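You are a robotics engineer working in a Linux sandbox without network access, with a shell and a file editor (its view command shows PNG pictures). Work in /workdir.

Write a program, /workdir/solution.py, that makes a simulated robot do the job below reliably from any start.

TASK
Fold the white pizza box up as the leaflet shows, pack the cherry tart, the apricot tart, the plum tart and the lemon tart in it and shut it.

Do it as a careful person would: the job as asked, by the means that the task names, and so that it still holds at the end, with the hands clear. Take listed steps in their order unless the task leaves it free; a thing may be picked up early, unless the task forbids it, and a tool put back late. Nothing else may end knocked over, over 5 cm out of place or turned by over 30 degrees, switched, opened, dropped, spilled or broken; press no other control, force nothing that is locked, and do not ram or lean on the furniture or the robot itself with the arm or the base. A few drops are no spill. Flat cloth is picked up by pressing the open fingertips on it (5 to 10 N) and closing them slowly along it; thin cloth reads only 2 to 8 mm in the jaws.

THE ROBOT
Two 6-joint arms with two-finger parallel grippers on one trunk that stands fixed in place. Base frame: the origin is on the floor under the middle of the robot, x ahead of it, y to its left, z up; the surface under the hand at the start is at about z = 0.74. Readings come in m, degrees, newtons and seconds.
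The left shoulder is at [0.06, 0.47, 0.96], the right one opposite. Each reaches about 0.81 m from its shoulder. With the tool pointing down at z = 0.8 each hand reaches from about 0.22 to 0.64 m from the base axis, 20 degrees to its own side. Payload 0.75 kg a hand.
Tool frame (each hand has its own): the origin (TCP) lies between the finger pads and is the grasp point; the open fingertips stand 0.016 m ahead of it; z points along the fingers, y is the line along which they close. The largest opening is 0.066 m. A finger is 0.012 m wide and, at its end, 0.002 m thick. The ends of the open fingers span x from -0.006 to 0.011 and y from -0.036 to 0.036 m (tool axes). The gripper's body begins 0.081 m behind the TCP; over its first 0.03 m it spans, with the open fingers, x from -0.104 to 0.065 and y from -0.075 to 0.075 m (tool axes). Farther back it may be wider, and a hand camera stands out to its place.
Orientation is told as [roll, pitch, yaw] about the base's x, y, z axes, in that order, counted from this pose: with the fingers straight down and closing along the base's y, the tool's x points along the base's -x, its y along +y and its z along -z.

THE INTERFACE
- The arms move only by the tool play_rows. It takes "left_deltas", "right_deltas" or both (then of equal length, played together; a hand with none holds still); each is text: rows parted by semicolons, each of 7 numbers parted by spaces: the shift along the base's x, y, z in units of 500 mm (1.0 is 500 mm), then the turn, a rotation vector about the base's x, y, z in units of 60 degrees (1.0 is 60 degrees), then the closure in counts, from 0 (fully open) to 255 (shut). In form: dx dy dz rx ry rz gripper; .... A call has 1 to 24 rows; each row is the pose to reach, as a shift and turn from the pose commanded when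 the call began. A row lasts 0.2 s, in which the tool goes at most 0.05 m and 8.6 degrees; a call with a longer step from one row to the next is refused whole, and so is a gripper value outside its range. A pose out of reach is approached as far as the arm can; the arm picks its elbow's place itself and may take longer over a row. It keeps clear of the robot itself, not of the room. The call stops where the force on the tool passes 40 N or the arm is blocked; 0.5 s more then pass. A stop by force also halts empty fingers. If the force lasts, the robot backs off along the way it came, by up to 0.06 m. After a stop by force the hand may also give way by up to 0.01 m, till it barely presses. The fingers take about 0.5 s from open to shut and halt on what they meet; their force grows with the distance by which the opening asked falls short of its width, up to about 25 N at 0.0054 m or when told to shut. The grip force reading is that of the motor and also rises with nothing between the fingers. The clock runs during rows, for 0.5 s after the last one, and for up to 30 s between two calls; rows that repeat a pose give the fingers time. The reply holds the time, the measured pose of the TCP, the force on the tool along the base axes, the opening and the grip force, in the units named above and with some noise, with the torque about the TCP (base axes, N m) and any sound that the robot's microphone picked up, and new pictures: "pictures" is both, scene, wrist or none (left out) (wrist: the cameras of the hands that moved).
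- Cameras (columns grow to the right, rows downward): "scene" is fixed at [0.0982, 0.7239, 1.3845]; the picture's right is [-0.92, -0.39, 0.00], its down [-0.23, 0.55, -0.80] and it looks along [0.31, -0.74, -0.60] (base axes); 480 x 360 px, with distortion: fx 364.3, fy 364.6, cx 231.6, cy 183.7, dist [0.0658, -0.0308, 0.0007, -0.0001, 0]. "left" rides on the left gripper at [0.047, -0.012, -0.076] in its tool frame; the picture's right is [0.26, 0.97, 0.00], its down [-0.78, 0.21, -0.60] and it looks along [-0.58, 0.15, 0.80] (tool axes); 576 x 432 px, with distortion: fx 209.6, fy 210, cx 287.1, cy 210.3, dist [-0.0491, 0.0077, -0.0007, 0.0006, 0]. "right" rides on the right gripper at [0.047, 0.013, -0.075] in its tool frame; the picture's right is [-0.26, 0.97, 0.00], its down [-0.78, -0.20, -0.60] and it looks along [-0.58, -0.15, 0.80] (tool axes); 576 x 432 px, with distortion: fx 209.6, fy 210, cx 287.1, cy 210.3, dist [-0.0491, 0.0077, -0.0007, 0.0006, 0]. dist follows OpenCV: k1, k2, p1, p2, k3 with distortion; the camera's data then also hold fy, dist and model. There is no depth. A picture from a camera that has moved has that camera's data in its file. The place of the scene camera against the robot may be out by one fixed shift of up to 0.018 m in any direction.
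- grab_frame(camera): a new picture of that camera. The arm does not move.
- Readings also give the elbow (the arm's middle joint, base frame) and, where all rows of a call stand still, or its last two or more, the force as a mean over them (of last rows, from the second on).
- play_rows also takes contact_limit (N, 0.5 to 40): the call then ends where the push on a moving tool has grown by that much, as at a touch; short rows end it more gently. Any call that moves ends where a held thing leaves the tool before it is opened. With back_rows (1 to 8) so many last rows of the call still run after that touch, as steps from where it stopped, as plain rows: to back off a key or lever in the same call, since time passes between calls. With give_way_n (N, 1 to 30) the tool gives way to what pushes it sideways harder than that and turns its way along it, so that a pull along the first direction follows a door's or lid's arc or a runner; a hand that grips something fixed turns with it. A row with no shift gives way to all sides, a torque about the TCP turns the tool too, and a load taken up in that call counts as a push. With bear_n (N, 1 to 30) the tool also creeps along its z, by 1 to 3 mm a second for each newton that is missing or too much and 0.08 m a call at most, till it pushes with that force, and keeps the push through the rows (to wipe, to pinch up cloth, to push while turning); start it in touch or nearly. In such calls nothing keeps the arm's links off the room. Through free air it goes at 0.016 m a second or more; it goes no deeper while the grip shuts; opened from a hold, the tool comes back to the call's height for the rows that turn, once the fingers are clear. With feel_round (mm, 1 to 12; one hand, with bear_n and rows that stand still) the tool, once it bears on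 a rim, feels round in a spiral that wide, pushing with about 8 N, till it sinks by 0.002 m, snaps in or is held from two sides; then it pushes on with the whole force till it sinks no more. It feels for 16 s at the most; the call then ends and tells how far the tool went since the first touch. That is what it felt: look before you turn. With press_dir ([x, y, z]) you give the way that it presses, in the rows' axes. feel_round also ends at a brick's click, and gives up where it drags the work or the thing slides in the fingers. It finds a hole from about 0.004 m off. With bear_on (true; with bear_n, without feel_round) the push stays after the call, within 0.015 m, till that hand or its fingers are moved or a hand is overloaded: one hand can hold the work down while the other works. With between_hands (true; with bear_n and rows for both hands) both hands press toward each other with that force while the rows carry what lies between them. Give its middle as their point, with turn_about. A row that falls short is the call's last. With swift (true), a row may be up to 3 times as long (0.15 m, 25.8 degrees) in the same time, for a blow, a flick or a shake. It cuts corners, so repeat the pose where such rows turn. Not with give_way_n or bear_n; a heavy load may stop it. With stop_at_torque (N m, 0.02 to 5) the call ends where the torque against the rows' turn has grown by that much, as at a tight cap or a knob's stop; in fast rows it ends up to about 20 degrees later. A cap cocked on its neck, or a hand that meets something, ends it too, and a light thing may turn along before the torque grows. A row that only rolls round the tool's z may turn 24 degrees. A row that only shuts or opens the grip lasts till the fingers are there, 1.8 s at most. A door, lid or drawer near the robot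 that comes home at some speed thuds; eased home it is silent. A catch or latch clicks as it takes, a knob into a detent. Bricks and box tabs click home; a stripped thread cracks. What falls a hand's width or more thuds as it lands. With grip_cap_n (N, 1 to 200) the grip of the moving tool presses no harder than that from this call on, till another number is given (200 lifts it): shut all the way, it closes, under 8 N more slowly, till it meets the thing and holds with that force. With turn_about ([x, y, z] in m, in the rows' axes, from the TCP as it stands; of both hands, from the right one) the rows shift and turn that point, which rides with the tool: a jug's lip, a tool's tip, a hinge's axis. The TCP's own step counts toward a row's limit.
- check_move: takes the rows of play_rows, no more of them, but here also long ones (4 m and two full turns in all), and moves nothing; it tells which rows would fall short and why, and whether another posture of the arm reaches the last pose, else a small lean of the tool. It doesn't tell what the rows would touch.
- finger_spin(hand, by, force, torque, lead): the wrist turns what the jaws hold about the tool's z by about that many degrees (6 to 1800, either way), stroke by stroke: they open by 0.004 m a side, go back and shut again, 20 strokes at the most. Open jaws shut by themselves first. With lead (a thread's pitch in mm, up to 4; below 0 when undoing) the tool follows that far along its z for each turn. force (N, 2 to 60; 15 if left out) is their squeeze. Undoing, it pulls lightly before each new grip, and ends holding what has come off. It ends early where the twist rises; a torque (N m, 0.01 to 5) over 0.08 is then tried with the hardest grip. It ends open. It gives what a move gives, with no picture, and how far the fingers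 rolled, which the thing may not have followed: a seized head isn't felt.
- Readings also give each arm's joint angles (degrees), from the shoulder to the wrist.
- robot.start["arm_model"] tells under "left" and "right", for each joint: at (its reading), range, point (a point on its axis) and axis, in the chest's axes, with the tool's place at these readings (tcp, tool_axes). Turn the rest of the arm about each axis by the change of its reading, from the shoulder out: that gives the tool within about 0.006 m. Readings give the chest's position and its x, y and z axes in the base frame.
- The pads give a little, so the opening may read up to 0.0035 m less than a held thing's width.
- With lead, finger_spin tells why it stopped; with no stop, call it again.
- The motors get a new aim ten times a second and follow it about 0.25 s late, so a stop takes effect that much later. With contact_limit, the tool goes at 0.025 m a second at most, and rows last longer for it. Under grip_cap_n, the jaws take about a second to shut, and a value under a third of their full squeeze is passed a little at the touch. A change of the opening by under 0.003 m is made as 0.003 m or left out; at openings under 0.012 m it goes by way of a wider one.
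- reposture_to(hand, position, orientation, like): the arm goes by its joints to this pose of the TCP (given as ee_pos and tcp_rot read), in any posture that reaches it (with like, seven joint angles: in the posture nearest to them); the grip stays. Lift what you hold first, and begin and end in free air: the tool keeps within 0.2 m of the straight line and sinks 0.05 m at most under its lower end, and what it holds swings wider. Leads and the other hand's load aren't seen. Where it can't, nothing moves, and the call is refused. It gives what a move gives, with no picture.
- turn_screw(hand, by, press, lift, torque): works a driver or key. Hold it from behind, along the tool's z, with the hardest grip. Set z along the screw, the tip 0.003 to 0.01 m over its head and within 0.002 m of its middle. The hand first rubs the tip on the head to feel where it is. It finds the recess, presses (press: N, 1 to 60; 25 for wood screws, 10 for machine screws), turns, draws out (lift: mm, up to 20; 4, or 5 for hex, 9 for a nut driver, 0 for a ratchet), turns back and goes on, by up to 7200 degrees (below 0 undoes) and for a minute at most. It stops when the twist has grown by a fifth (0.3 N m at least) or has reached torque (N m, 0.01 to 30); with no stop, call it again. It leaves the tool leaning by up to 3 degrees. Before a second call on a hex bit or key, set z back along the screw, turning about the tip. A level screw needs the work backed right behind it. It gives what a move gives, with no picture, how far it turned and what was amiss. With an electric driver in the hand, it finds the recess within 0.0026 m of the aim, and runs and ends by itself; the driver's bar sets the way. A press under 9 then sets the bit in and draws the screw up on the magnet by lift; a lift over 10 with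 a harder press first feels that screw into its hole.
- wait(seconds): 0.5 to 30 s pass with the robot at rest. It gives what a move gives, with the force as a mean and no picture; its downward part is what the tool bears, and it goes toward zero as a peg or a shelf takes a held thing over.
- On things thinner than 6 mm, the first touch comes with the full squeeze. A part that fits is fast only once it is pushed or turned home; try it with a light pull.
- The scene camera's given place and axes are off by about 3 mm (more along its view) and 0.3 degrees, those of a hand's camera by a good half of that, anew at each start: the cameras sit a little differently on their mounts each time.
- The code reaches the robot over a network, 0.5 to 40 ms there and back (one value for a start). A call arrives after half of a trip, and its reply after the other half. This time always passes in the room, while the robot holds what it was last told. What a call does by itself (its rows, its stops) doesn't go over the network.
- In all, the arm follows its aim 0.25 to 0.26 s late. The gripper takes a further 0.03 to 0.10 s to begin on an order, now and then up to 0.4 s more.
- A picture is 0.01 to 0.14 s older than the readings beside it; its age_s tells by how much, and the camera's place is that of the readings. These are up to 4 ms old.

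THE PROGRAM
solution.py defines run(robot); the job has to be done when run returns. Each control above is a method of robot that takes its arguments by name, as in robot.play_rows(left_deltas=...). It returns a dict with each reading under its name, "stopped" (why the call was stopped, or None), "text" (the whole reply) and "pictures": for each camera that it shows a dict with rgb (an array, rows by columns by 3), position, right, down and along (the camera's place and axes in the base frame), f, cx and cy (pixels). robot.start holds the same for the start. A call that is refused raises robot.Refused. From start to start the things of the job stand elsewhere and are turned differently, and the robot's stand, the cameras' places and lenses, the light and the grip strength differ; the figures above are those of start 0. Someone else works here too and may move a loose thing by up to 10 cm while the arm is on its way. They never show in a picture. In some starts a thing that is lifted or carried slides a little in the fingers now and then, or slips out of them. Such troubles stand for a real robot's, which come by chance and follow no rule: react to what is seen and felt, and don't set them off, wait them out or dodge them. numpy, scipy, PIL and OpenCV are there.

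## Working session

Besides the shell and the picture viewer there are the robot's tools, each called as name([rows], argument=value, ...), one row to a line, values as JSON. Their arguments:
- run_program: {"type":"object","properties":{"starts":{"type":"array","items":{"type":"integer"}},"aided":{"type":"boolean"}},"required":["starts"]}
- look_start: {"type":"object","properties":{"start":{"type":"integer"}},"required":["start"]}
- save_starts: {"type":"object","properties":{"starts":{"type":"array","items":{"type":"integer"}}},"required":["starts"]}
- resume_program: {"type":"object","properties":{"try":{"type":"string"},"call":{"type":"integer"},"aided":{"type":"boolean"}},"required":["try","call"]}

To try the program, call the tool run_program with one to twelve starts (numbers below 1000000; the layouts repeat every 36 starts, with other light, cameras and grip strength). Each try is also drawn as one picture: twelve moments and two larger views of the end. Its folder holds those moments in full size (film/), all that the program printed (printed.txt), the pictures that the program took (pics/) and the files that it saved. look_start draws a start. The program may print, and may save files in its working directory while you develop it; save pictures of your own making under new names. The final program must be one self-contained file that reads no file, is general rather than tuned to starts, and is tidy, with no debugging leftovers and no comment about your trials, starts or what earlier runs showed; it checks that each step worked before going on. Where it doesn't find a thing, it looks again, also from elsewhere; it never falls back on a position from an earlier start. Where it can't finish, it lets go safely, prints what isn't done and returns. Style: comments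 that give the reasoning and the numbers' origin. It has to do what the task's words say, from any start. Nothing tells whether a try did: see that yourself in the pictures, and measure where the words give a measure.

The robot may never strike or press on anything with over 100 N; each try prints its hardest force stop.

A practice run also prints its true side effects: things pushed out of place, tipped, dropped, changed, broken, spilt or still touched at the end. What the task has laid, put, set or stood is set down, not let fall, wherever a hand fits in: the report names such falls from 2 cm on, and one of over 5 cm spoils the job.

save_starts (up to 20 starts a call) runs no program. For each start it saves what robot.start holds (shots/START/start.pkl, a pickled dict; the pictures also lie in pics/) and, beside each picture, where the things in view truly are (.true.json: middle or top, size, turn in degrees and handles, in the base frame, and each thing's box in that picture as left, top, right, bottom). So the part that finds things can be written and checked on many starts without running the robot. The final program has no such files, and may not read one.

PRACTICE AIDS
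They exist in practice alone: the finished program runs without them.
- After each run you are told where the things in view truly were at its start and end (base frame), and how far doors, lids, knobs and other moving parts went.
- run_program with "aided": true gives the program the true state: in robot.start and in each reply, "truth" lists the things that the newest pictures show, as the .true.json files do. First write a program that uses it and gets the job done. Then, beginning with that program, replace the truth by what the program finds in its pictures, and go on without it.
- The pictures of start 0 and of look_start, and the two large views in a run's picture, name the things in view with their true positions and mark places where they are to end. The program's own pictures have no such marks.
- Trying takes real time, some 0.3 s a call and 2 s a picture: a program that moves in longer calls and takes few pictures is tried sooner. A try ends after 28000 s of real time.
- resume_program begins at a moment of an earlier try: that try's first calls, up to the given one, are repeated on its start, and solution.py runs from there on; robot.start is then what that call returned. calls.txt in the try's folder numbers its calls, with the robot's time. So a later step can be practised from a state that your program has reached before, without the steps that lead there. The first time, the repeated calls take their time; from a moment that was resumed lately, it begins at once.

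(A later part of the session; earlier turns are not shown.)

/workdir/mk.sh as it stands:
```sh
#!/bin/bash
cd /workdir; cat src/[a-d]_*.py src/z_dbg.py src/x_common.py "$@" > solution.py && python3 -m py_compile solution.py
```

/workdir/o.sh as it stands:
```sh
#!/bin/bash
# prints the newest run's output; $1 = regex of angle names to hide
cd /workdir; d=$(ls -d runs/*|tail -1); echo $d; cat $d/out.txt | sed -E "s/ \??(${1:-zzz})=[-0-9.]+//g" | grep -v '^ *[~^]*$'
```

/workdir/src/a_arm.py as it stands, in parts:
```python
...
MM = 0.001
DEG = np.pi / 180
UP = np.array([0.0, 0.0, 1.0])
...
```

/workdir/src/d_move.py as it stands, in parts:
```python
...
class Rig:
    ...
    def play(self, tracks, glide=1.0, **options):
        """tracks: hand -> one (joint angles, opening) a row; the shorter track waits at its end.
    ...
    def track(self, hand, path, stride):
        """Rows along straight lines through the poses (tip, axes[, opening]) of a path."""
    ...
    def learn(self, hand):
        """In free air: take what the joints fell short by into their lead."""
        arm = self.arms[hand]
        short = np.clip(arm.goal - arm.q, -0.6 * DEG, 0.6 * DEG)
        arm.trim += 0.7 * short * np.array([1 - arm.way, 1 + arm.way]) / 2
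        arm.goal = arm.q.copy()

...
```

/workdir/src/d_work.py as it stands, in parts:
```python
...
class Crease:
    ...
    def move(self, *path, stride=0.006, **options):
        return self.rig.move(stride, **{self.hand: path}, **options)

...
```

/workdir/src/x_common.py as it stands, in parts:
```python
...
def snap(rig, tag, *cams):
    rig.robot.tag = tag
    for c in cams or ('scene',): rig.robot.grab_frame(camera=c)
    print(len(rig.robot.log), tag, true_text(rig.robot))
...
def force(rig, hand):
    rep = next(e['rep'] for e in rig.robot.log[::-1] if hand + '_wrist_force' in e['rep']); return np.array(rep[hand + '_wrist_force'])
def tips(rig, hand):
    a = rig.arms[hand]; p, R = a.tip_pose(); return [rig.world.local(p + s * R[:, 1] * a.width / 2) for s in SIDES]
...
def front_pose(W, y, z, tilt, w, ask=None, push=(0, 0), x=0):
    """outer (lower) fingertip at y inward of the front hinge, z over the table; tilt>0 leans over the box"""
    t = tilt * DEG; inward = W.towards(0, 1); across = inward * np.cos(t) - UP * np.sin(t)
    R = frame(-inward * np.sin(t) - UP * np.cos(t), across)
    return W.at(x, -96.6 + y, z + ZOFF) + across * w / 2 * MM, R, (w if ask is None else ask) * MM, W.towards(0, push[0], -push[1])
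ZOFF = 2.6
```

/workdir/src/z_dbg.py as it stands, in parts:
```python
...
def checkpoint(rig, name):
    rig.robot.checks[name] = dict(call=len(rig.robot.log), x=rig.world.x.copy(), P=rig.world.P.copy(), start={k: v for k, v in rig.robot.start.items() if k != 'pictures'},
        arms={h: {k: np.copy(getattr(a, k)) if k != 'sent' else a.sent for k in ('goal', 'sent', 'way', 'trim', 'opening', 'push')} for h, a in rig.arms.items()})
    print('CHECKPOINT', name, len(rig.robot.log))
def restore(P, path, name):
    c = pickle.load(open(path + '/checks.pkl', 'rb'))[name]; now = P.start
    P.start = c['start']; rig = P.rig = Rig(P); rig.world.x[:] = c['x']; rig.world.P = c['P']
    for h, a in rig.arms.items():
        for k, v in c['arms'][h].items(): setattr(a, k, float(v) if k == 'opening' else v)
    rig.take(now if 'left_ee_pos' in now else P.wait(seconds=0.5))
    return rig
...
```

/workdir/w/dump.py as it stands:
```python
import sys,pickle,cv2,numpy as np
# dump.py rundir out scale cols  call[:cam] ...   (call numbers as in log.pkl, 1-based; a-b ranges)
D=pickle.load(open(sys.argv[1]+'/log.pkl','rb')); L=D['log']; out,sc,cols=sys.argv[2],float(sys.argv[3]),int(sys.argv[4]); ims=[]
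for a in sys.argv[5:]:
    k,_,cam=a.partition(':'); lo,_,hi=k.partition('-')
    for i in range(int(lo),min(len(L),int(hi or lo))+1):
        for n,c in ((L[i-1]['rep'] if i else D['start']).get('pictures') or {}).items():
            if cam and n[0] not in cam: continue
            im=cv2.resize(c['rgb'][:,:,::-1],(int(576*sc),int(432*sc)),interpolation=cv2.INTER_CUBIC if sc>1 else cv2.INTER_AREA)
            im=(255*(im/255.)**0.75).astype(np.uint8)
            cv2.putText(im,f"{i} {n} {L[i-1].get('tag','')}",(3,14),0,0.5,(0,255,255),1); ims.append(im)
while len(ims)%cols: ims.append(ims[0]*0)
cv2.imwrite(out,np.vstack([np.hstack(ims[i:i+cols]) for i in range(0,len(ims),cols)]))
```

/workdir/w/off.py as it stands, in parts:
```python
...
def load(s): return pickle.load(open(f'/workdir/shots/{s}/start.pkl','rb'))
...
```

```bash
cd /workdir && cat runs/040_start8/out.txt; ls runs/040_start8; cat runs/040_start8/calls.txt | tail -20; python3 - <<'E'
import pickle
L=pickle.load(open('runs/040_start8/log.pkl','rb'))['log']
for i,e in enumerate(L,1): print(i,e['name'],e['tag'],list(e['rep'].get('pictures',{}) or {}))
E
```

```text
out [array([   0.5, -207.8,   48.1]), array([  -0.2, -176.9,  106.5])] [-2.8 -0.3  1. ] [-0.6  0.3 18.3] 0.0
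3 out box(408.0 -64.0 741.0 y0.0 t0.0) front=28.0 top=1.2 inner=46.3 side+=73.6 fe+=73.7 be+=73.2 side-=74.1 fe-=75.6 be-=74.9
under [array([   1.7, -134.6,   15.6]), array([   1.6, -103.6,   73.8])] [ 6.1  0.8 -3.4] [-0.5  0.7 18.2] 0.0
6 under box(408.0 -64.0 741.0 y0.0 t0.0) front=28.0 top=1.2 inner=46.3 side+=73.6 fe+=73.7 be+=73.2 side-=74.1 fe-=75.6 be-=74.9
arc [array([  2.5, -92.6,  46.1]), array([  2. , -62.3, 104.7])] [ 8.9 -7.1 -4.5] [ 9.3 -2.1 17.4] 0.4
9 arc box(408.0 -64.0 741.0 y0.0 t0.0) front=99.2 top=0.7 inner=45.0 side+=71.1 fe+=128.9 be+=73.2 side-=70.7 fe-=128.1 be-=74.9
over [array([  0.1, -93.8,  46. ]), array([  0.2, -51.5,  71.9])] [7.3 0.6 2.3] [-7.   8.2 20.2] 0.6
12 over box(408.0 -64.0 741.0 y0.0 t0.0) front=98.0 top=4.3 inner=60.6 side+=70.0 fe+=120.6 be+=73.2 side-=68.6 fe-=117.7 be-=74.9
13 STOPPED stopped in row 8 (right hand): the force on the tool passed its limit at 40 N (the readings are from after the stop); the commanded pose is now the measured one
Traceback (most recent call last):
  File "solution.py", line 781, in run
    try: experiment(P)
         ~~~~~~~~~~^^^
  File "solution.py", line 926, in experiment
    go('roll', [roll(u) for u in (.6, .7, .8, .9, 1)])
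    ~~^^^^^^^^^^^^^^^^^^^^^^^^^^^^^^^^^^^^^^^^^^^^^^^^
  File "solution.py", line 915, in go
    rig.play(tracks)
    ~~~~~~~~^^^^^^^^
  File "solution.py", line 649, in play
    raise Halted(reply["stopped"] or "out of reach")
<run_path>.Halted: stopped in row 8 (right hand): the force on the tool passed its limit at 40 N (the readings are from after the stop); the commanded pose is now the measured one

calls.txt
checks.pkl
film
film.png
log.pkl
out.txt
pics
printed.txt
solution.py
171 248.9 s play_rows
172 250.5 s play_rows
173 254.6 s play_rows
174 254.6 s grab_frame
175 256.5 s play_rows
176 259.1 s play_rows
177 259.1 s grab_frame
178 262.2 s play_rows
179 262.2 s grab_frame
180 262.3 s grab_frame
181 265.4 s play_rows
182 265.4 s grab_frame
183 265.4 s grab_frame
184 268.6 s play_rows
185 268.6 s grab_frame
186 268.6 s grab_frame
187 272.2 s play_rows
188 272.2 s grab_frame
189 272.2 s grab_frame
190 274.3 s play_rows
1 play_rows  []
2 grab_frame out ['left']
3 grab_frame out ['right']
4 play_rows out []
5 grab_frame under ['left']
6 grab_frame under ['right']
7 play_rows under []
8 grab_frame arc ['left']
9 grab_frame arc ['right']
10 play_rows arc []
11 grab_frame over ['left']
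12 grab_frame over ['right']
13 play_rows over []
```

View /workdir/start0/pics/000_scene.png

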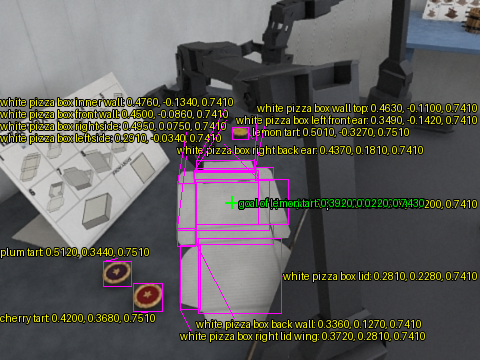

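```bash
cd /workdir && python3 w/dump.py runs/040_start8 w/t.png 0.85 2 5 6 8 9 11 12 && ls runs/040_start8/film
```

```text
00_199s.png
01_216s.png
02_216s.png
03_229s.png
04_229s.png
05_243s.png
06_243s.png
07_257s.png
08_257s.png
09_272s.png
10_272s.png
11_274s.png
```

View /workdir/w/t.png

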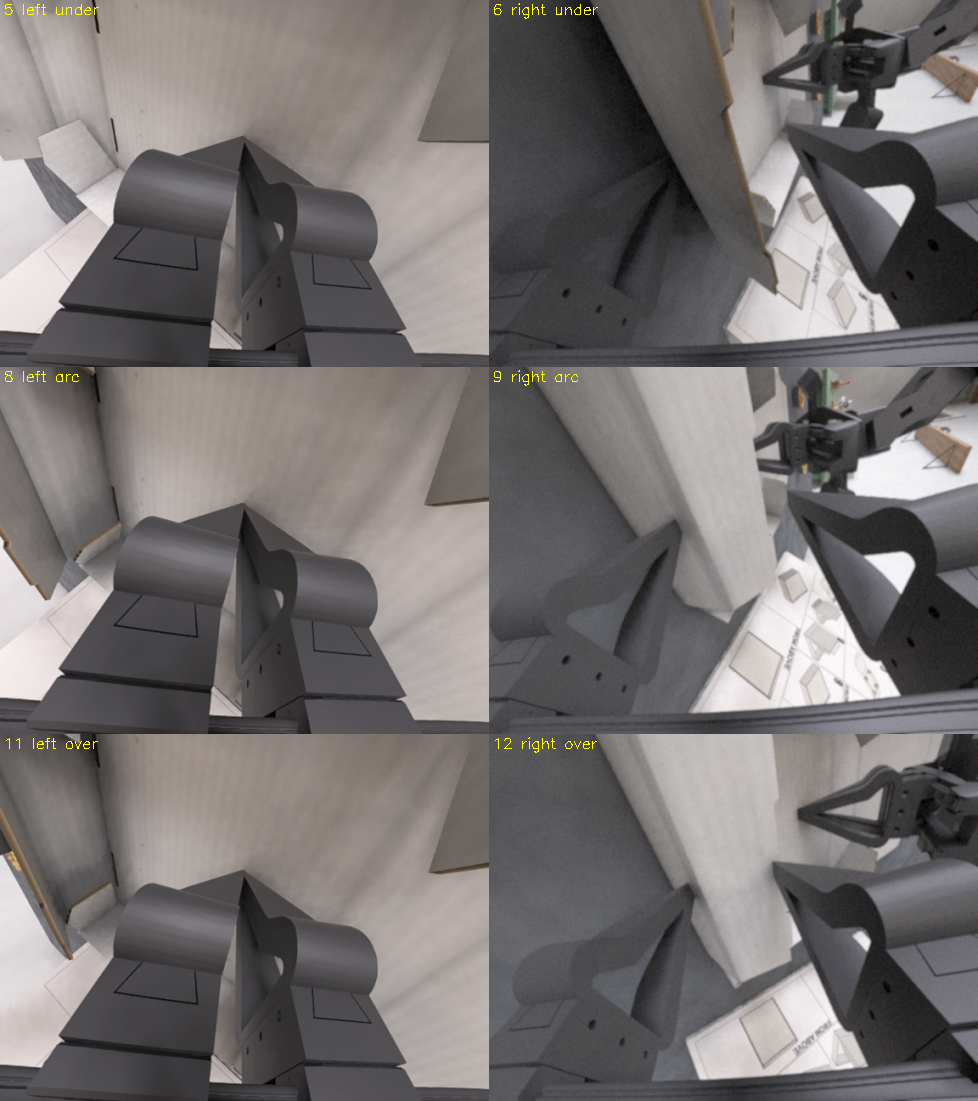

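View /workdir/runs/040_start8/film.png

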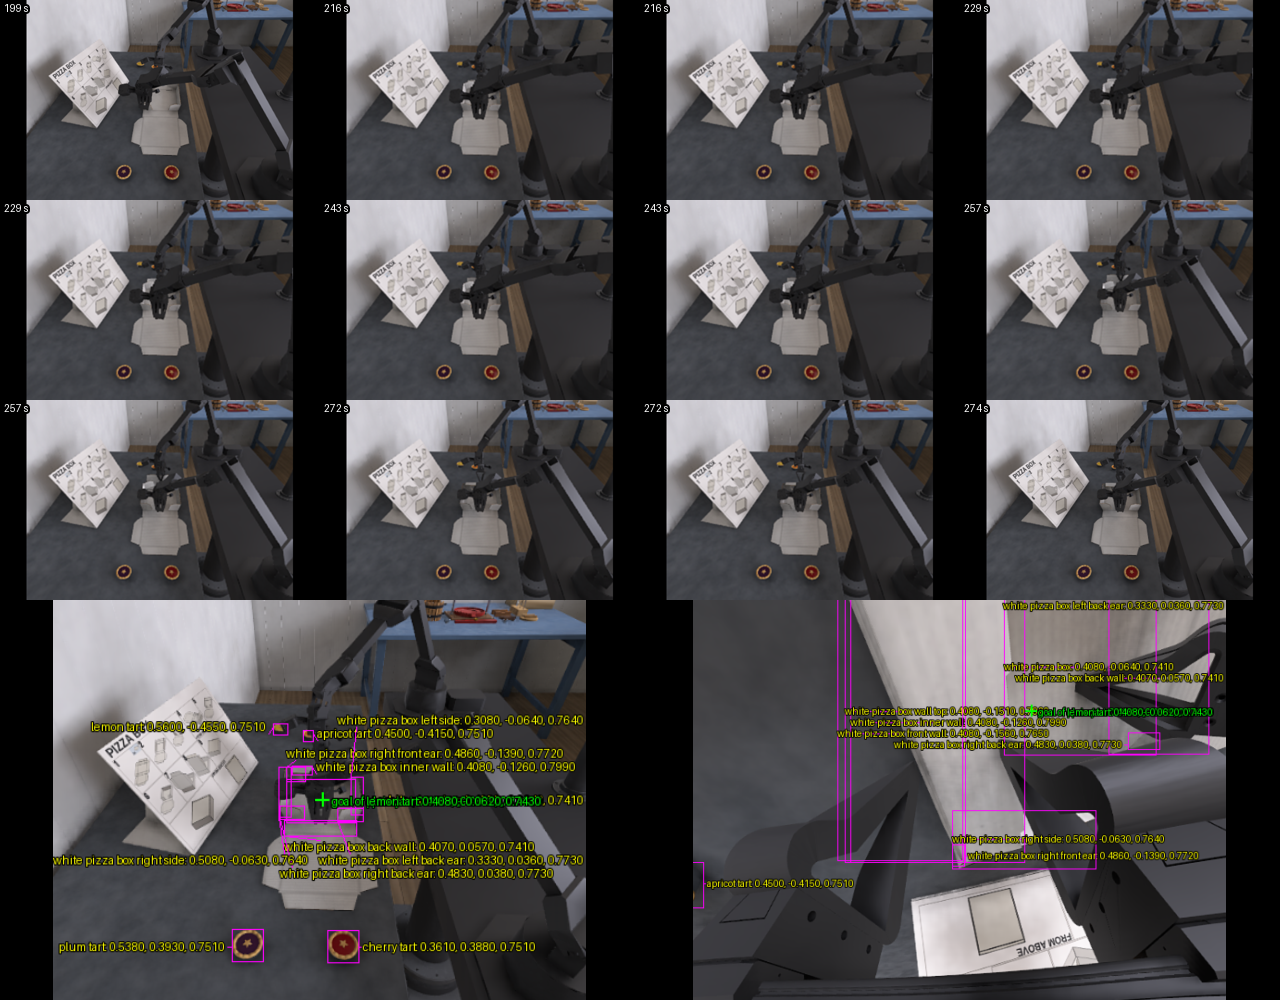

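```bash
cd /workdir && python3 - <<'E'
import pickle, numpy as np
np.set_printoptions(precision=3,suppress=True,linewidth=200)
L=pickle.load(open('runs/040_start8/log.pkl','rb'))['log']
for i in (10,13):
    e=L[i-1]; print(e['rep']['text']); print(e['args']['right_deltas'].replace(';','\n'))
E
```

```text
time: 272.2
left_ee_pos: [0.4175, -0.0042, 0.7625]
left_tcp_rot: [-32.0, 5.7, 5.6]
left_wrist_force: [-7.0, 8.2, 20.2]
left_moment: [-0.2, -0.19, 0.09]
left_width: 0.0
left_finger_force: 24.0
left_joint angles: [45.3, 51.0, 0.0, 73.8, 39.3, 39.2, 24.9]
left_elbow: [0.2499, 0.278, 1.1019]
right_ee_pos: [0.4022, -0.1384, 0.8031]
right_tcp_rot: [28.1, -3.4, 4.2]
right_wrist_force: [7.3, 0.6, 2.3]
right_moment: [-0.15, 0.29, 0.22]
right_width: 0.0496
right_finger_force: 0.6
right_joint angles: [35.0, 29.9, 0.0, 105.0, 41.8, 34.6, -2.9]
right_elbow: [0.2251, -0.3551, 1.1899]
left joints allow a turn about the tool's z of: [200.0, -150.0]
right joints allow a turn about the tool's z of: [180.0, -170.0]
chest position: [-0.0004, 0.0, 0.9601]
chest axes: [[1.0, 0.0, 0.0003], [0.0, 1.0, 0.0], [-0.0003, 0.0, 1.0]]
-0.012244 -0.014481 -0.034485 -0.010432 0.028683 0.000947 54
 -0.012253 -0.014485 -0.034470 -0.010432 0.028679 0.000945 54
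 -0.012253 -0.014485 -0.034470 -0.010432 0.028679 0.000945 54
 0.017076 -0.000335 0.008847 -0.042932 -0.034632 -0.008061 57
 0.019317 0.001904 0.008964 -0.094031 -0.041441 -0.014019 57
 0.021666 0.004047 0.008909 -0.144900 -0.048351 -0.020071 60
 0.024106 0.006357 0.008905 -0.195457 -0.055387 -0.026233 60
 0.026631 0.008615 0.008764 -0.245626 -0.062519 -0.032439 63
 0.029202 0.011122 0.008673 -0.295292 -0.069733 -0.038656 63
 0.031776 0.013647 0.008457 -0.344407 -0.076936 -0.044763 66
 0.034278 0.016493 0.008239 -0.392916 -0.084039 -0.050665 66
 0.036639 0.019374 0.007835 -0.440898 -0.090885 -0.056208 69
 0.036312 0.020775 -0.003273 -0.494784 -0.089244 -0.058828 69
 0.036312 0.020775 -0.003273 -0.494784 -0.089244 -0.058828 69
 0.024865 0.012683 -0.020392 -0.508116 -0.069823 -0.050741 69
time: 274.3
left_ee_pos: [0.4175, -0.0043, 0.7627]
left_tcp_rot: [-32.0, 5.7, 5.6]
left_wrist_force: [-4.6, 5.8, 3.8]
left_moment: [-0.16, -0.23, 0.22]
left_width: 0.0
left_finger_force: 24.7
left_joint angles: [45.3, 51.0, 0.0, 73.7, 39.3, 39.2, 24.9]
left_elbow: [0.2499, 0.278, 1.1019]
right_ee_pos: [0.4084, -0.1308, 0.8097]
right_tcp_rot: [9.9, -4.0, 5.1]
right_wrist_force: [7.9, 7.2, 4.3]
right_moment: [-0.12, 0.41, 0.23]
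right_width: 0.0462
right_finger_force: 0.0
right_joint angles: [41.9, 32.4, 0.0, 93.4, 7.9, 45.4, 31.3]
right_elbow: [0.2169, -0.329, 1.1809]
left joints allow a turn about the tool's z of: [200.0, -150.0]
right joints allow a turn about the tool's z of: [140.0, -200.0]
chest position: [-0.0004, 0.0, 0.9601]
chest axes: [[1.0, 0.0, 0.0003], [0.0, 1.0, 0.0], [-0.0003, 0.0, 1.0]]
stops so far: 1, the hardest at 40 N
stopped in row 8 (right hand): the force on the tool passed its limit at 40 N (the readings are from after the stop); the commanded pose is now the measured one
0.002523 0.005010 -0.014631 -0.054203 0.004204 -0.002349 71
 0.004256 0.007607 -0.016368 -0.103340 -0.001509 -0.006156 71
 0.005758 0.009952 -0.018406 -0.152625 -0.006689 -0.009755 74
 0.007055 0.012274 -0.020718 -0.202167 -0.011421 -0.013233 74
 0.008198 0.014239 -0.023308 -0.252047 -0.015784 -0.016656 77
 0.009215 0.016116 -0.026149 -0.302264 -0.019882 -0.020094 77
 0.010145 0.017613 -0.029195 -0.352806 -0.023786 -0.023580 80
 0.010997 0.019020 -0.032444 -0.403609 -0.027564 -0.027146 80
 0.011790 0.020068 -0.035825 -0.454650 -0.031248 -0.030794 83
 0.012517 0.021044 -0.039374 -0.505861 -0.034872 -0.034532 83
 0.012517 0.021044 -0.039374 -0.505861 -0.034872 -0.034532 83
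 0.012751 0.020264 -0.024027 -0.496043 -0.043114 -0.036209 83
```

```bash
cd /workdir
cat >> src/x_common.py <<'E'
def recover(rig):
    for a in rig.arms.values():
        a.sent = a.reading; a.goal = a.q.copy(); a.push = np.zeros(3)
class Front:
    def __init__(s, rig, N=20):
        s.rig = rig; s.bias = np.zeros(2); s.N = N; s.hold = rig.arms['left'].goal.copy()
    def outer(s):
        y, z = tips(s.rig, 'right')[0][1:]; return np.array([y + 96.6, z - ZOFF])
    def go(s, tag, path, stride=.008, gain=(.8, 0), pic=False):
        rig, W = s.rig, s.rig.world
        poses = [front_pose(W, p[0] + s.bias[0], p[1] + s.bias[1], *p[2:]) for p in path]
        tracks = {'right': rig.track('right', poses, stride)}
        tracks['left'] = [(s.hold, 0, -UP * s.N - .5 * push * [1, 1, 0]) for _, _, push in tracks['right']]
        try: rig.play(tracks)
        except Halted: recover(rig)
        e = np.array(path[-1][:2]) - s.outer(); s.bias += e * gain
        print(tag, 'e', e, 'bias', s.bias, 'w%.1f' % (rig.arms['right'].width / MM), force(rig, 'right'), 'g', rig.robot.log[-1]['rep']['right_finger_force'], end=' | ')
        snap(rig, tag, *(('left', 'right') if pic else ('left',)))
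E
cat > src/e22.py <<'E'
def experiment(P):
    rig = restore(P, '/workdir/runs/039_start8', 'lifted'); W = rig.world
    F = Front(rig)
    rig.move(.02, right=[front_pose(W, -100, 110, -20, 66), front_pose(W, -110, 44, -62, 66)]); rig.learn('right')
    F.go('under', [(-62, 19, -62, 66), (-38, 14, -62, 66)], gain=(.5, .5))
    def arc(b):
        t = b * DEG; f = .8 * min(.3 * (b - 26), 4 + .115 * b)
        return (-40 * np.cos(t) - 1.4 * np.sin(t), 1.4 + 40 * np.sin(t) - 1.4 * np.cos(t), -62, 66, None, (f * np.sin(t), -f * np.cos(t)))
    F.go('arc66', [arc(b) for b in range(30, 67, 6)], gain=(.8, .5))
    F.go('arc78', [arc(b) for b in (72, 78)], gain=(.8, .5))
    F.go('arc85', [arc(85)], gain=(.8, .5))
    def roll(u): return (-4.5, 41.4, -62 * (1 - u), 52 - 7.5 * u, None, (11 - 7 * u, 9 * u))
    F.go('over', [roll(0)] * 3 + [roll(u) for u in (.1, .2, .3)])
    F.go('r5', [roll(u) for u in (.4, .5)], pic=True)
    F.go('r7', [roll(u) for u in (.6, .7)])
    F.go('r85', [roll(u) for u in (.8, .85)])
    F.go('r1', [roll(u) for u in (.93, 1)], pic=True)
    checkpoint(rig, 'rolled'); print(F.bias)
    def down(g):
        u = (g - 18) / 72; g *= DEG; tt = (np.pi / 2 + g) / 2; tilt = 5 * min(1, 3 * u)
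        y, z = 6.8 * np.sin(tt) + 40 * np.cos(g) + 1.4 * np.sin(g), 49.4 + 6.8 * np.cos(tt) - 40 * np.sin(g) + 1.4 * np.cos(g)
        return (-3, z + (y + 1.4) * np.sin(tilt * DEG), tilt, y + 1.4, y + 1.4 - 2 * u, (4 - 4 * u, 10))
    F.go('d36', [down(g) for g in (27, 36)], .005)
    F.go('d53', [down(g) for g in (45, 53)], .005)
    F.go('d70', [down(g) for g in (61, 70)], .005, pic=True)
    F.go('d90', [down(g) for g in (77, 84, 90)], .005)
    p = down(90); F.go('pinch', [p[:4] + (0, p[5])] * 4, pic=True)
    checkpoint(rig, 'pinched')
    F.go('open', [p[:4] + (20, (0, 0))] * 3, pic=True)
E
./mk.sh src/e22.py
```

```text
(no output)
```

resume_program(try="039_start8", call=177, aided=true)

```text
start 8: the program ran to its end; ended at 292 s after 36 calls; force stops 7, the hardest at 46 N; side effects: tart box is still touched; tart box inner is still touched; picture: runs/041_start8/film.png
truly, at the start (base frame, m): white pizza box middle [0.41, -0.125, 0.741], turned -2.0 degrees; cherry tart middle [0.361, 0.388, 0.751], turned -47.0 degrees; white pizza box inside top [0.41, -0.123, 0.743], turned -2.0 degrees; apricot tart middle [0.45, -0.415, 0.751], turned 57.0 degrees; plum tart middle [0.538, 0.393, 0.751], turned 169.0 degrees; lemon tart middle [0.56, -0.455, 0.751], turned -56.0 degrees; white pizza box inner wall middle [0.403, -0.3, 0.741], turned to 0.0 degrees (shut 90.0, open 0.0); white pizza box wall top middle [0.404, -0.273, 0.741], turned to -0.0 degrees (shut 90.0, open 0.0); white pizza box front wall middle [0.405, -0.246, 0.741], turned to -0.0 degrees (shut 90.0, open 0.0); white pizza box right front ear middle [0.52, -0.252, 0.741], turned to -0.0 degrees (shut 90.0, open 0.0); white pizza box left front ear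 middle [0.289, -0.243, 0.741], turned to -0.0 degrees (shut 90.0, open 0.0); white pizza box left back ear middle [0.299, -0.001, 0.741], turned to 0.0 degrees (shut 90.0, open 0.0); white pizza box left lid wing middle [0.313, 0.118, 0.741], turned to 0.0 degrees (shut 90.0, open 0.0); white pizza box back wall middle [0.414, -0.004, 0.741], turned to -0.0 degrees (shut 90.0, open 0.0); white pizza box lid middle [0.418, 0.111, 0.741], turned to 0.0 degrees (shut 90.0, open 0.0); white pizza box right side middle [0.525, -0.129, 0.741], turned to 0.0 degrees (shut 90.0, open 0.0)
truly, at the end (base frame, m): white pizza box middle [0.409, -0.063, 0.741], turned 1.0 degrees; cherry tart middle [0.361, 0.388, 0.751], turned -47.0 degrees; white pizza box inside top [0.408, -0.061, 0.743], turned 1.0 degrees; apricot tart middle [0.45, -0.415, 0.751], turned 57.0 degrees; plum tart middle [0.538, 0.393, 0.751], turned 169.0 degrees; lemon tart middle [0.56, -0.455, 0.751], turned -56.0 degrees; white pizza box inner wall middle [0.409, -0.153, 0.793], turned to 96.5 degrees (shut 90.0, open 0.0); white pizza box wall top middle [0.41, -0.176, 0.79], turned to 13.1 degrees (shut 90.0, open 0.0); white pizza box front wall middle [0.41, -0.167, 0.764], turned to 70.2 degrees (shut 90.0, open 0.0); white pizza box right front ear middle [0.475, -0.157, 0.769], turned to 86.0 degrees (shut 90.0, open 0.0); white pizza box back wall middle [0.407, 0.058, 0.742], turned to 0.1 degrees (shut 90.0, open 0.0); white pizza box left back ear middle [0.339, 0.037, 0.768], turned to 74.8 degrees (shut 90.0, open 0.0); white pizza box right back ear middle [0.476, 0.039, 0.768], turned to 73.1 degrees (shut 90.0, open 0.0); white pizza box left front ear middle [0.344, -0.159, 0.769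], turned to 86.0 degrees (shut 90.0, open 0.0); white pizza box left side middle [0.314, -0.064, 0.765], turned to 83.0 degrees (shut 90.0, open 0.0); white pizza box right side middle [0.503, -0.062, 0.765], turned to 83.0 degrees (shut 90.0, open 0.0)
truly, parts that move: white pizza box inner wall turns from 90 (shut) to 0 (open) degrees: 0 at the start, 0 to 96.5 on the way, 96.5 at the end; white pizza box wall top turns from 90 (shut) to 0 (open) degrees: -0 at the start, -0 to 15.2 on the way, 13.1 at the end; white pizza box front wall turns from 90 (shut) to 0 (open) degrees: -0 at the start, -0 to 93.6 on the way, 70.2 at the end; white pizza box right front ear turns from 90 (shut) to 0 (open) degrees: -0 at the start, -0 to 113.6 on the way, 86 at the end; white pizza box left front ear turns from 90 (shut) to 0 (open) degrees: -0 at the start, -0 to 114.3 on the way, 86 at the end; white pizza box left back ear turns from 90 (shut) to 0 (open) degrees: 0 at the start, 0 to 74.9 on the way, 74.8 at the end; white pizza box left lid wing turns from 90 (shut) to 0 (open) degrees: 0 at the start, 0 to 0 on the way, 0 at the end; white pizza box back wall turns from 90 (shut) to 0 (open) degrees: -0 at the start, -0 to 0.3 on the way, 0.1 at the end
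```

```bash
cd /workdir && ./o.sh 'flap|wing.|be.'
```

```text
runs/041_start8
under e [-0.7  1.2] bias [-0.3  0.6] w66.0 [ 9.7  2.9 -6. ] g 0.0 | 3 under box(408.0 -64.0 741.0 y0.0 t0.0) front=28.0 top=1.2 inner=46.3 side+=73.6 fe+=73.7 side-=74.1 fe-=75.6
arc66 e [-4.4 -3.9] bias [-3.8 -1.3] w66.0 [ 7.8 -2.  -7.4] g 1.1 | 5 arc66 box(408.0 -64.0 741.0 y0.0 t0.0) front=76.1 top=1.2 inner=46.2 side+=72.9 fe+=84.7 side-=73.6 fe-=84.9
arc78 e [-2.2 -2.9] bias [-5.6 -2.8] w66.0 [ 2.6 -3.  -3.8] g 0.6 | 7 arc78 box(408.0 -64.0 741.0 y0.0 t0.0) front=84.2 top=1.2 inner=46.2 side+=72.9 fe+=87.6 side-=73.6 fe-=87.6
arc85 e [-0.8 -1.6] bias [-6.3 -3.6] w66.0 [-0.8 -3.9 -1.1] g 0.2 | 9 arc85 box(408.0 -64.0 741.0 y0.0 t0.0) front=88.6 top=1.1 inner=45.9 side+=72.9 fe+=89.9 side-=73.6 fe-=89.4
over e [-0.5  0.7] bias [-6.6 -3.6] w49.0 [ 3.8 -0.9 -1.1] g 0.2 | 11 over box(408.0 -64.0 741.0 y0.0 t0.0) front=89.8 top=3.8 inner=59.6 side+=74.0 fe+=93.6 side-=74.5 fe-=93.0
r5 e [0.6 1.1] bias [-6.2 -3.6] w49.3 [6.5 1.7 1.5] g 1.1 | 14 r5 box(408.0 -64.0 741.0 y0.0 t0.0) front=92.0 top=6.1 inner=68.0 side+=75.6 fe+=98.2 side-=75.8 fe-=97.5
r7 e [ 1.1 -3.8] bias [-5.3 -3.6] w46.5 [ 2.  -1.4  8.4] g 0.1 | 16 r7 box(408.0 -64.0 741.0 y0.0 t0.0) front=92.3 top=8.1 inner=74.4 side+=77.0 fe+=99.7 side-=77.0 fe-=99.1
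r85 e [ 1.4 -7.3] bias [-4.2 -3.6] w45.6 [-3.8 -8.  18.6] g 0.0 | 18 r85 box(408.0 -64.0 741.0 y0.0 t0.0) front=92.4 top=10.9 inner=77.5 side+=78.2 fe+=100.5 side-=78.1 fe-=100.0
19 STOPPED stopped in row 3 (right hand): the force on the tool passed its limit at 40 N (the readings are from after the stop); the commanded pose is now the measured one
r1 e [ 1.9 -9.7] bias [-2.7 -3.6] w45.9 [7.4 4.6 6.7] g 0.0 | 21 r1 box(408.0 -64.0 741.0 y0.0 t0.0) front=92.3 top=12.0 inner=78.2 side+=78.7 fe+=100.6 side-=78.7 fe-=100.2
CHECKPOINT rolled 21
[-2.7 -3.6]
22 STOPPED stopped in row 7 (right hand): the force on the tool passed its limit at 40 N (the readings are from after the stop); the commanded pose is now the measured one
d36 e [ -3.9 -21.8] bias [-5.8 -3.6] w42.5 [8.9 9.8 6. ] g 7.2 | 23 d36 box(408.0 -64.0 741.0 y0.0 t0.0) front=92.9 top=12.0 inner=79.1 side+=79.3 fe+=104.6 side-=79.3 fe-=104.5
24 STOPPED stopped in row 8 (right hand): the force on the tool passed its limit at 40 N (the readings are from after the stop); the commanded pose is now the measured one
d53 e [  1.1 -32.7] bias [-5.  -3.6] w45.9 [5.2 3.9 1.3] g 0.1 | 25 d53 box(408.0 -63.0 741.0 y0.0 t0.0) front=91.7 top=10.8 inner=82.1 side+=79.8 fe+=103.6 side-=79.8 fe-=103.8
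26 STOPPED stopped in row 9 (right hand): the force on the tool passed its limit at 41 N (the readings are from after the stop); the commanded pose is now the measured one
d70 e [ -7.4 -40.6] bias [-10.8  -3.6] w28.8 [-1.6 -0.5  3.9] g 2.8 | 28 d70 box(408.0 -63.0 741.0 y0.0 t0.0) front=93.4 top=13.5 inner=77.9 side+=79.9 fe+=109.5 side-=80.0 fe-=110.7
29 STOPPED stopped in row 9 (right hand): the force on the tool passed its limit at 46 N (the readings are from after the stop); the commanded pose is now the measured one
d90 e [ -9.  -45.8] bias [-18.1  -3.6] w18.9 [-1.6 -0.8  5. ] g 7.1 | 30 d90 box(409.0 -62.0 741.0 y1.0 t0.0) front=93.6 top=15.2 inner=76.5 back=0.3 side+=80.3 fe+=113.6 side-=80.3 fe-=114.3
31 STOPPED stopped in row 8 (right hand): the force on the tool passed its limit at 42 N (the readings are from after the stop); the commanded pose is now the measured one
pinch e [-19.  -44.8] bias [-33.3  -3.6] w0.0 [-2.6 -1.8  2.3] g 0.3 | 33 pinch box(409.0 -62.0 741.0 y1.0 t0.0) front=90.8 top=11.6 inner=90.7 side+=80.4 fe+=92.5 side-=80.4 fe-=92.5
CHECKPOINT pinched 33
34 STOPPED stopped in row 9 (right hand): the force on the tool passed its limit at 40 N (the readings are from after the stop); the commanded pose is now the measured one
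open e [  0.6 -44.9] bias [-32.8  -3.6] w19.8 [-5.  -5.5  1.1] g 0.0 | 36 open box(409.0 -63.0 741.0 y1.0 t0.0) front=70.2 top=13.1 inner=96.5 side+=83.0 fe+=86.0 side-=83.0 fe-=86.0
```

```bash
cd /workdir && python3 w/dump.py runs/041_start8 w/t.png 0.85 2 20 21 27 28 35 36
```

```text
(no output)
```

View /workdir/w/t.png

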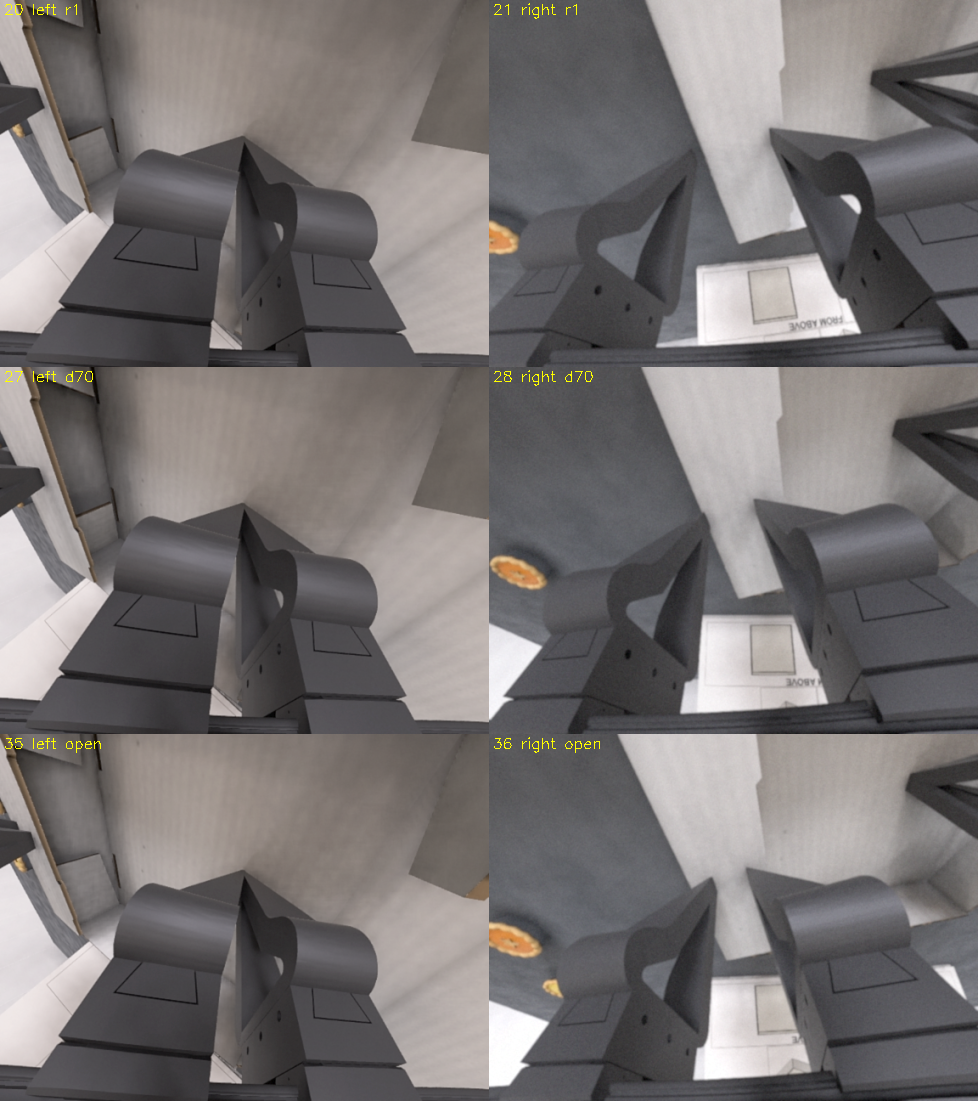

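```bash
cd /workdir
cat >> src/x_common.py <<'E'
def link(phi, sigma, r, d=38):
    """outer tip on the front wall, inner tip on the inner wall -> (y, z, tilt, w) of the outer tip"""
    top = np.interp(sigma, [47, 100, 130, 160, 180], [1, 15, 35, 65, 90])
    u = lambda a: np.array([-np.cos(a * DEG), np.sin(a * DEG)]); n = lambda a: -u(a + 90)
    o = np.array([0, 1.4]) + r * u(phi) + 1.4 * n(phi)
    i = np.array([0, 1.4]) + 48 * u(phi) + 6.8 * u(phi + top) + d * u(phi + sigma) + 1.4 * n(phi + sigma)
    return o, i
def two(o, i, push, squeeze=0):
    v = i - o; w = np.linalg.norm(v)
    return (o[0], o[1], -np.degrees(np.arctan2(v[1], v[0])), w, max(0, w - squeeze), push)
E
cat > src/e23.py <<'E'
def experiment(P):
    rig = restore(P, '/workdir/runs/039_start8', 'lifted'); W = rig.world
    F = Front(rig); F.bias[0] = -1.5
    rig.move(.02, right=[front_pose(W, -100, 110, -20, 66), front_pose(W, -110, 44, -62, 66)]); rig.learn('right')
    F.go('under', [(-62, 19, -62, 66), (-38, 14, -62, 66)], gain=(0, .5))
    def arc(b):
        t = b * DEG; f = .09 * (b - 26)
        return (-40 * np.cos(t) - 1.4 * np.sin(t), 1.4 + 40 * np.sin(t) - 1.4 * np.cos(t), -62, 66, None, (f * np.sin(t), -f * np.cos(t)))
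    F.go('arc66', [arc(b) for b in range(30, 67, 6)], gain=(.8, .5))
    F.go('arc76', [arc(b) for b in (71, 76)], gain=(.8, .5))
    checkpoint(rig, 'arc'); print(F.bias)
    def at(phi, s, r, push, sq=0): return two(*link(phi, s, r), push, sq)
    F.go('touch', [at(76, 47, 40, (4.5, 0))] * 3 + [at(76, 60, 40, (3, 2))])
    F.go('s80', [at(76, s, 40, (1, 4)) for s in (70, 80)])
    F.go('s100', [at(76, s, 40, (0, 6)) for s in (90, 100)])
    F.go('s112', [at(76, s, 38, (0, 10)) for s in (106, 112)], pic=True)
    checkpoint(rig, 'flat'); print(F.bias)
    F.go('s124', [at(76, s, 36, (0, 14)) for s in (118, 124)])
    F.go('s136', [at(77, s, 33, (0, 14)) for s in (130, 136)], pic=True)
E
./mk.sh src/e23.py
```

```text
(no output)
```

resume_program(try="039_start8", call=177, aided=true)

```text
start 8: the program ran to its end; ended at 279 s after 21 calls; force stops 0; side effects: tart box is still touched; tart box inner is still touched; picture: runs/042_start8/film.png
truly, at the start (base frame, m): white pizza box middle [0.41, -0.125, 0.741], turned -2.0 degrees; cherry tart middle [0.361, 0.388, 0.751], turned -47.0 degrees; white pizza box inside top [0.41, -0.123, 0.743], turned -2.0 degrees; apricot tart middle [0.45, -0.415, 0.751], turned 57.0 degrees; plum tart middle [0.538, 0.393, 0.751], turned 169.0 degrees; lemon tart middle [0.56, -0.455, 0.751], turned -56.0 degrees; white pizza box inner wall middle [0.403, -0.3, 0.741], turned to 0.0 degrees (shut 90.0, open 0.0); white pizza box wall top middle [0.404, -0.273, 0.741], turned to -0.0 degrees (shut 90.0, open 0.0); white pizza box front wall middle [0.405, -0.246, 0.741], turned to -0.0 degrees (shut 90.0, open 0.0); white pizza box right front ear middle [0.52, -0.252, 0.741], turned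 to -0.0 degrees (shut 90.0, open 0.0); white pizza box left front ear middle [0.289, -0.243, 0.741], turned to -0.0 degrees (shut 90.0, open 0.0); white pizza box left back ear middle [0.299, -0.001, 0.741], turned to 0.0 degrees (shut 90.0, open 0.0); white pizza box left lid wing middle [0.313, 0.118, 0.741], turned to 0.0 degrees (shut 90.0, open 0.0); white pizza box back wall middle [0.414, -0.004, 0.741], turned to -0.0 degrees (shut 90.0, open 0.0); white pizza box lid middle [0.418, 0.111, 0.741], turned to 0.0 degrees (shut 90.0, open 0.0); white pizza box right side middle [0.525, -0.129, 0.741], turned to 0.0 degrees (shut 90.0, open 0.0)
truly, at the end (base frame, m): white pizza box middle [0.408, -0.064, 0.741], turned 0.0 degrees; cherry tart middle [0.361, 0.388, 0.751], turned -47.0 degrees; white pizza box inside top [0.408, -0.062, 0.743], turned 0.0 degrees; apricot tart middle [0.45, -0.415, 0.751], turned 57.0 degrees; plum tart middle [0.538, 0.393, 0.751], turned 169.0 degrees; lemon tart middle [0.56, -0.455, 0.751], turned -56.0 degrees; white pizza box inner wall middle [0.408, -0.135, 0.792], turned to 90.9 degrees (shut 90.0, open 0.0); white pizza box wall top middle [0.408, -0.158, 0.793], turned to 7.1 degrees (shut 90.0, open 0.0); white pizza box front wall middle [0.408, -0.16, 0.766], turned to 91.9 degrees (shut 90.0, open 0.0); white pizza box back wall middle [0.407, 0.057, 0.741], turned to 0.1 degrees (shut 90.0, open 0.0); white pizza box right front ear middle [0.475, -0.149, 0.769], turned to 105.4 degrees (shut 90.0, open 0.0); white pizza box left front ear middle [0.341, -0.15, 0.769], turned to 104.1 degrees (shut 90.0, open 0.0); white pizza box left back ear middle [0.338, 0.036, 0.769], turned to 74.9 degrees (shut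 90.0, open 0.0); white pizza box right back ear middle [0.477, 0.037, 0.769], turned to 73.2 degrees (shut 90.0, open 0.0); white pizza box left side middle [0.313, -0.064, 0.765], turned to 81.4 degrees (shut 90.0, open 0.0); white pizza box right side middle [0.503, -0.064, 0.765], turned to 81.6 degrees (shut 90.0, open 0.0)
truly, parts that move: white pizza box inner wall turns from 90 (shut) to 0 (open) degrees: 0 at the start, 0 to 90.9 on the way, 90.9 at the end; white pizza box wall top turns from 90 (shut) to 0 (open) degrees: -0 at the start, -0 to 7.5 on the way, 7.1 at the end; white pizza box front wall turns from 90 (shut) to 0 (open) degrees: -0 at the start, -0 to 91.9 on the way, 91.9 at the end; white pizza box right front ear turns from 90 (shut) to 0 (open) degrees: -0 at the start, -0 to 105.5 on the way, 105.4 at the end; white pizza box left front ear turns from 90 (shut) to 0 (open) degrees: -0 at the start, -0 to 104.1 on the way, 104.1 at the end; white pizza box left back ear turns from 90 (shut) to 0 (open) degrees: 0 at the start, 0 to 74.9 on the way, 74.9 at the end; white pizza box left lid wing turns from 90 (shut) to 0 (open) degrees: 0 at the start, 0 to 0 on the way, 0 at the end; white pizza box back wall turns from 90 (shut) to 0 (open) degrees: -0 at the start, -0 to 0.1 on the way, 0.1 at the end
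```

```bash
cd /workdir && ./o.sh 'flap|wing.|be.'
```

```text
runs/042_start8
under e [1.2 0.9] bias [-1.5  0.4] w66.0 [ 1.3  0.6 -2.4] g 0.0 | 3 under box(408.0 -64.0 741.0 y0.0 t0.0) front=28.0 top=1.2 inner=46.3 side+=73.6 fe+=73.7 side-=74.1 fe-=75.6
arc66 e [1.5 1.4] bias [-0.3  1.1] w66.0 [ 6.  -1.7 -7.7] g 1.1 | 5 arc66 box(408.0 -64.0 741.0 y0.0 t0.0) front=65.5 top=1.2 inner=46.2 side+=72.9 fe+=80.7 side-=73.7 fe-=81.0
arc76 e [-0.   0.4] bias [-0.3  1.3] w66.0 [-2.5 -3.4 -4.8] g 0.6 | 7 arc76 box(408.0 -64.0 741.0 y0.0 t0.0) front=78.5 top=1.2 inner=46.2 side+=72.9 fe+=85.6 side-=73.7 fe-=85.7
CHECKPOINT arc 7
[-0.3  1.3]
touch e [-0.9  0.3] bias [-1.   1.3] w50.2 [ 2.3 -0.9 -1.4] g 0.1 | 9 touch box(408.0 -64.0 741.0 y0.0 t0.0) front=79.8 top=2.7 inner=53.7 side+=72.9 fe+=86.0 side-=73.7 fe-=86.2
s80 e [0.6 1.8] bias [-0.6  1.3] w45.9 [-1.6 -1.8  0.9] g 1.7 | 11 s80 box(408.0 -64.0 741.0 y0.0 t0.0) front=80.1 top=6.4 inner=72.5 side+=73.0 fe+=86.1 side-=73.7 fe-=86.3
s100 e [-4.3 -4. ] bias [-4.   1.3] w43.1 [7.6 6.  5.9] g 2.9 | 13 s100 box(408.0 -64.0 741.0 y0.0 t0.0) front=88.9 top=6.4 inner=73.7 side+=74.3 fe+=99.3 side-=74.6 fe-=98.3
s112 e [-4.5 -8.4] bias [-7.6  1.3] w41.8 [ 5.6  7.6 14. ] g 4.8 | 16 s112 box(408.0 -64.0 741.0 y0.0 t0.0) front=90.5 top=6.4 inner=77.1 side+=75.6 fe+=102.2 side-=75.8 fe-=101.1
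CHECKPOINT flat 16
[-7.6  1.3]
s124 e [ -4.8 -10.4] bias [-11.4   1.3] w38.7 [-2.1  3.8 15.6] g 5.0 | 18 s124 box(408.0 -64.0 741.0 y0.0 t0.0) front=89.2 top=7.5 inner=87.3 side+=79.2 fe+=101.9 side-=79.2 fe-=100.6
s136 e [ -6.8 -14.9] bias [-16.9   1.3] w36.6 [ 3.2 11.8 19.2] g 7.8 | 21 s136 box(408.0 -64.0 741.0 y0.0 t0.0) front=91.9 top=7.1 inner=90.8 side+=81.6 fe+=105.4 side-=81.4 fe-=104.1
```

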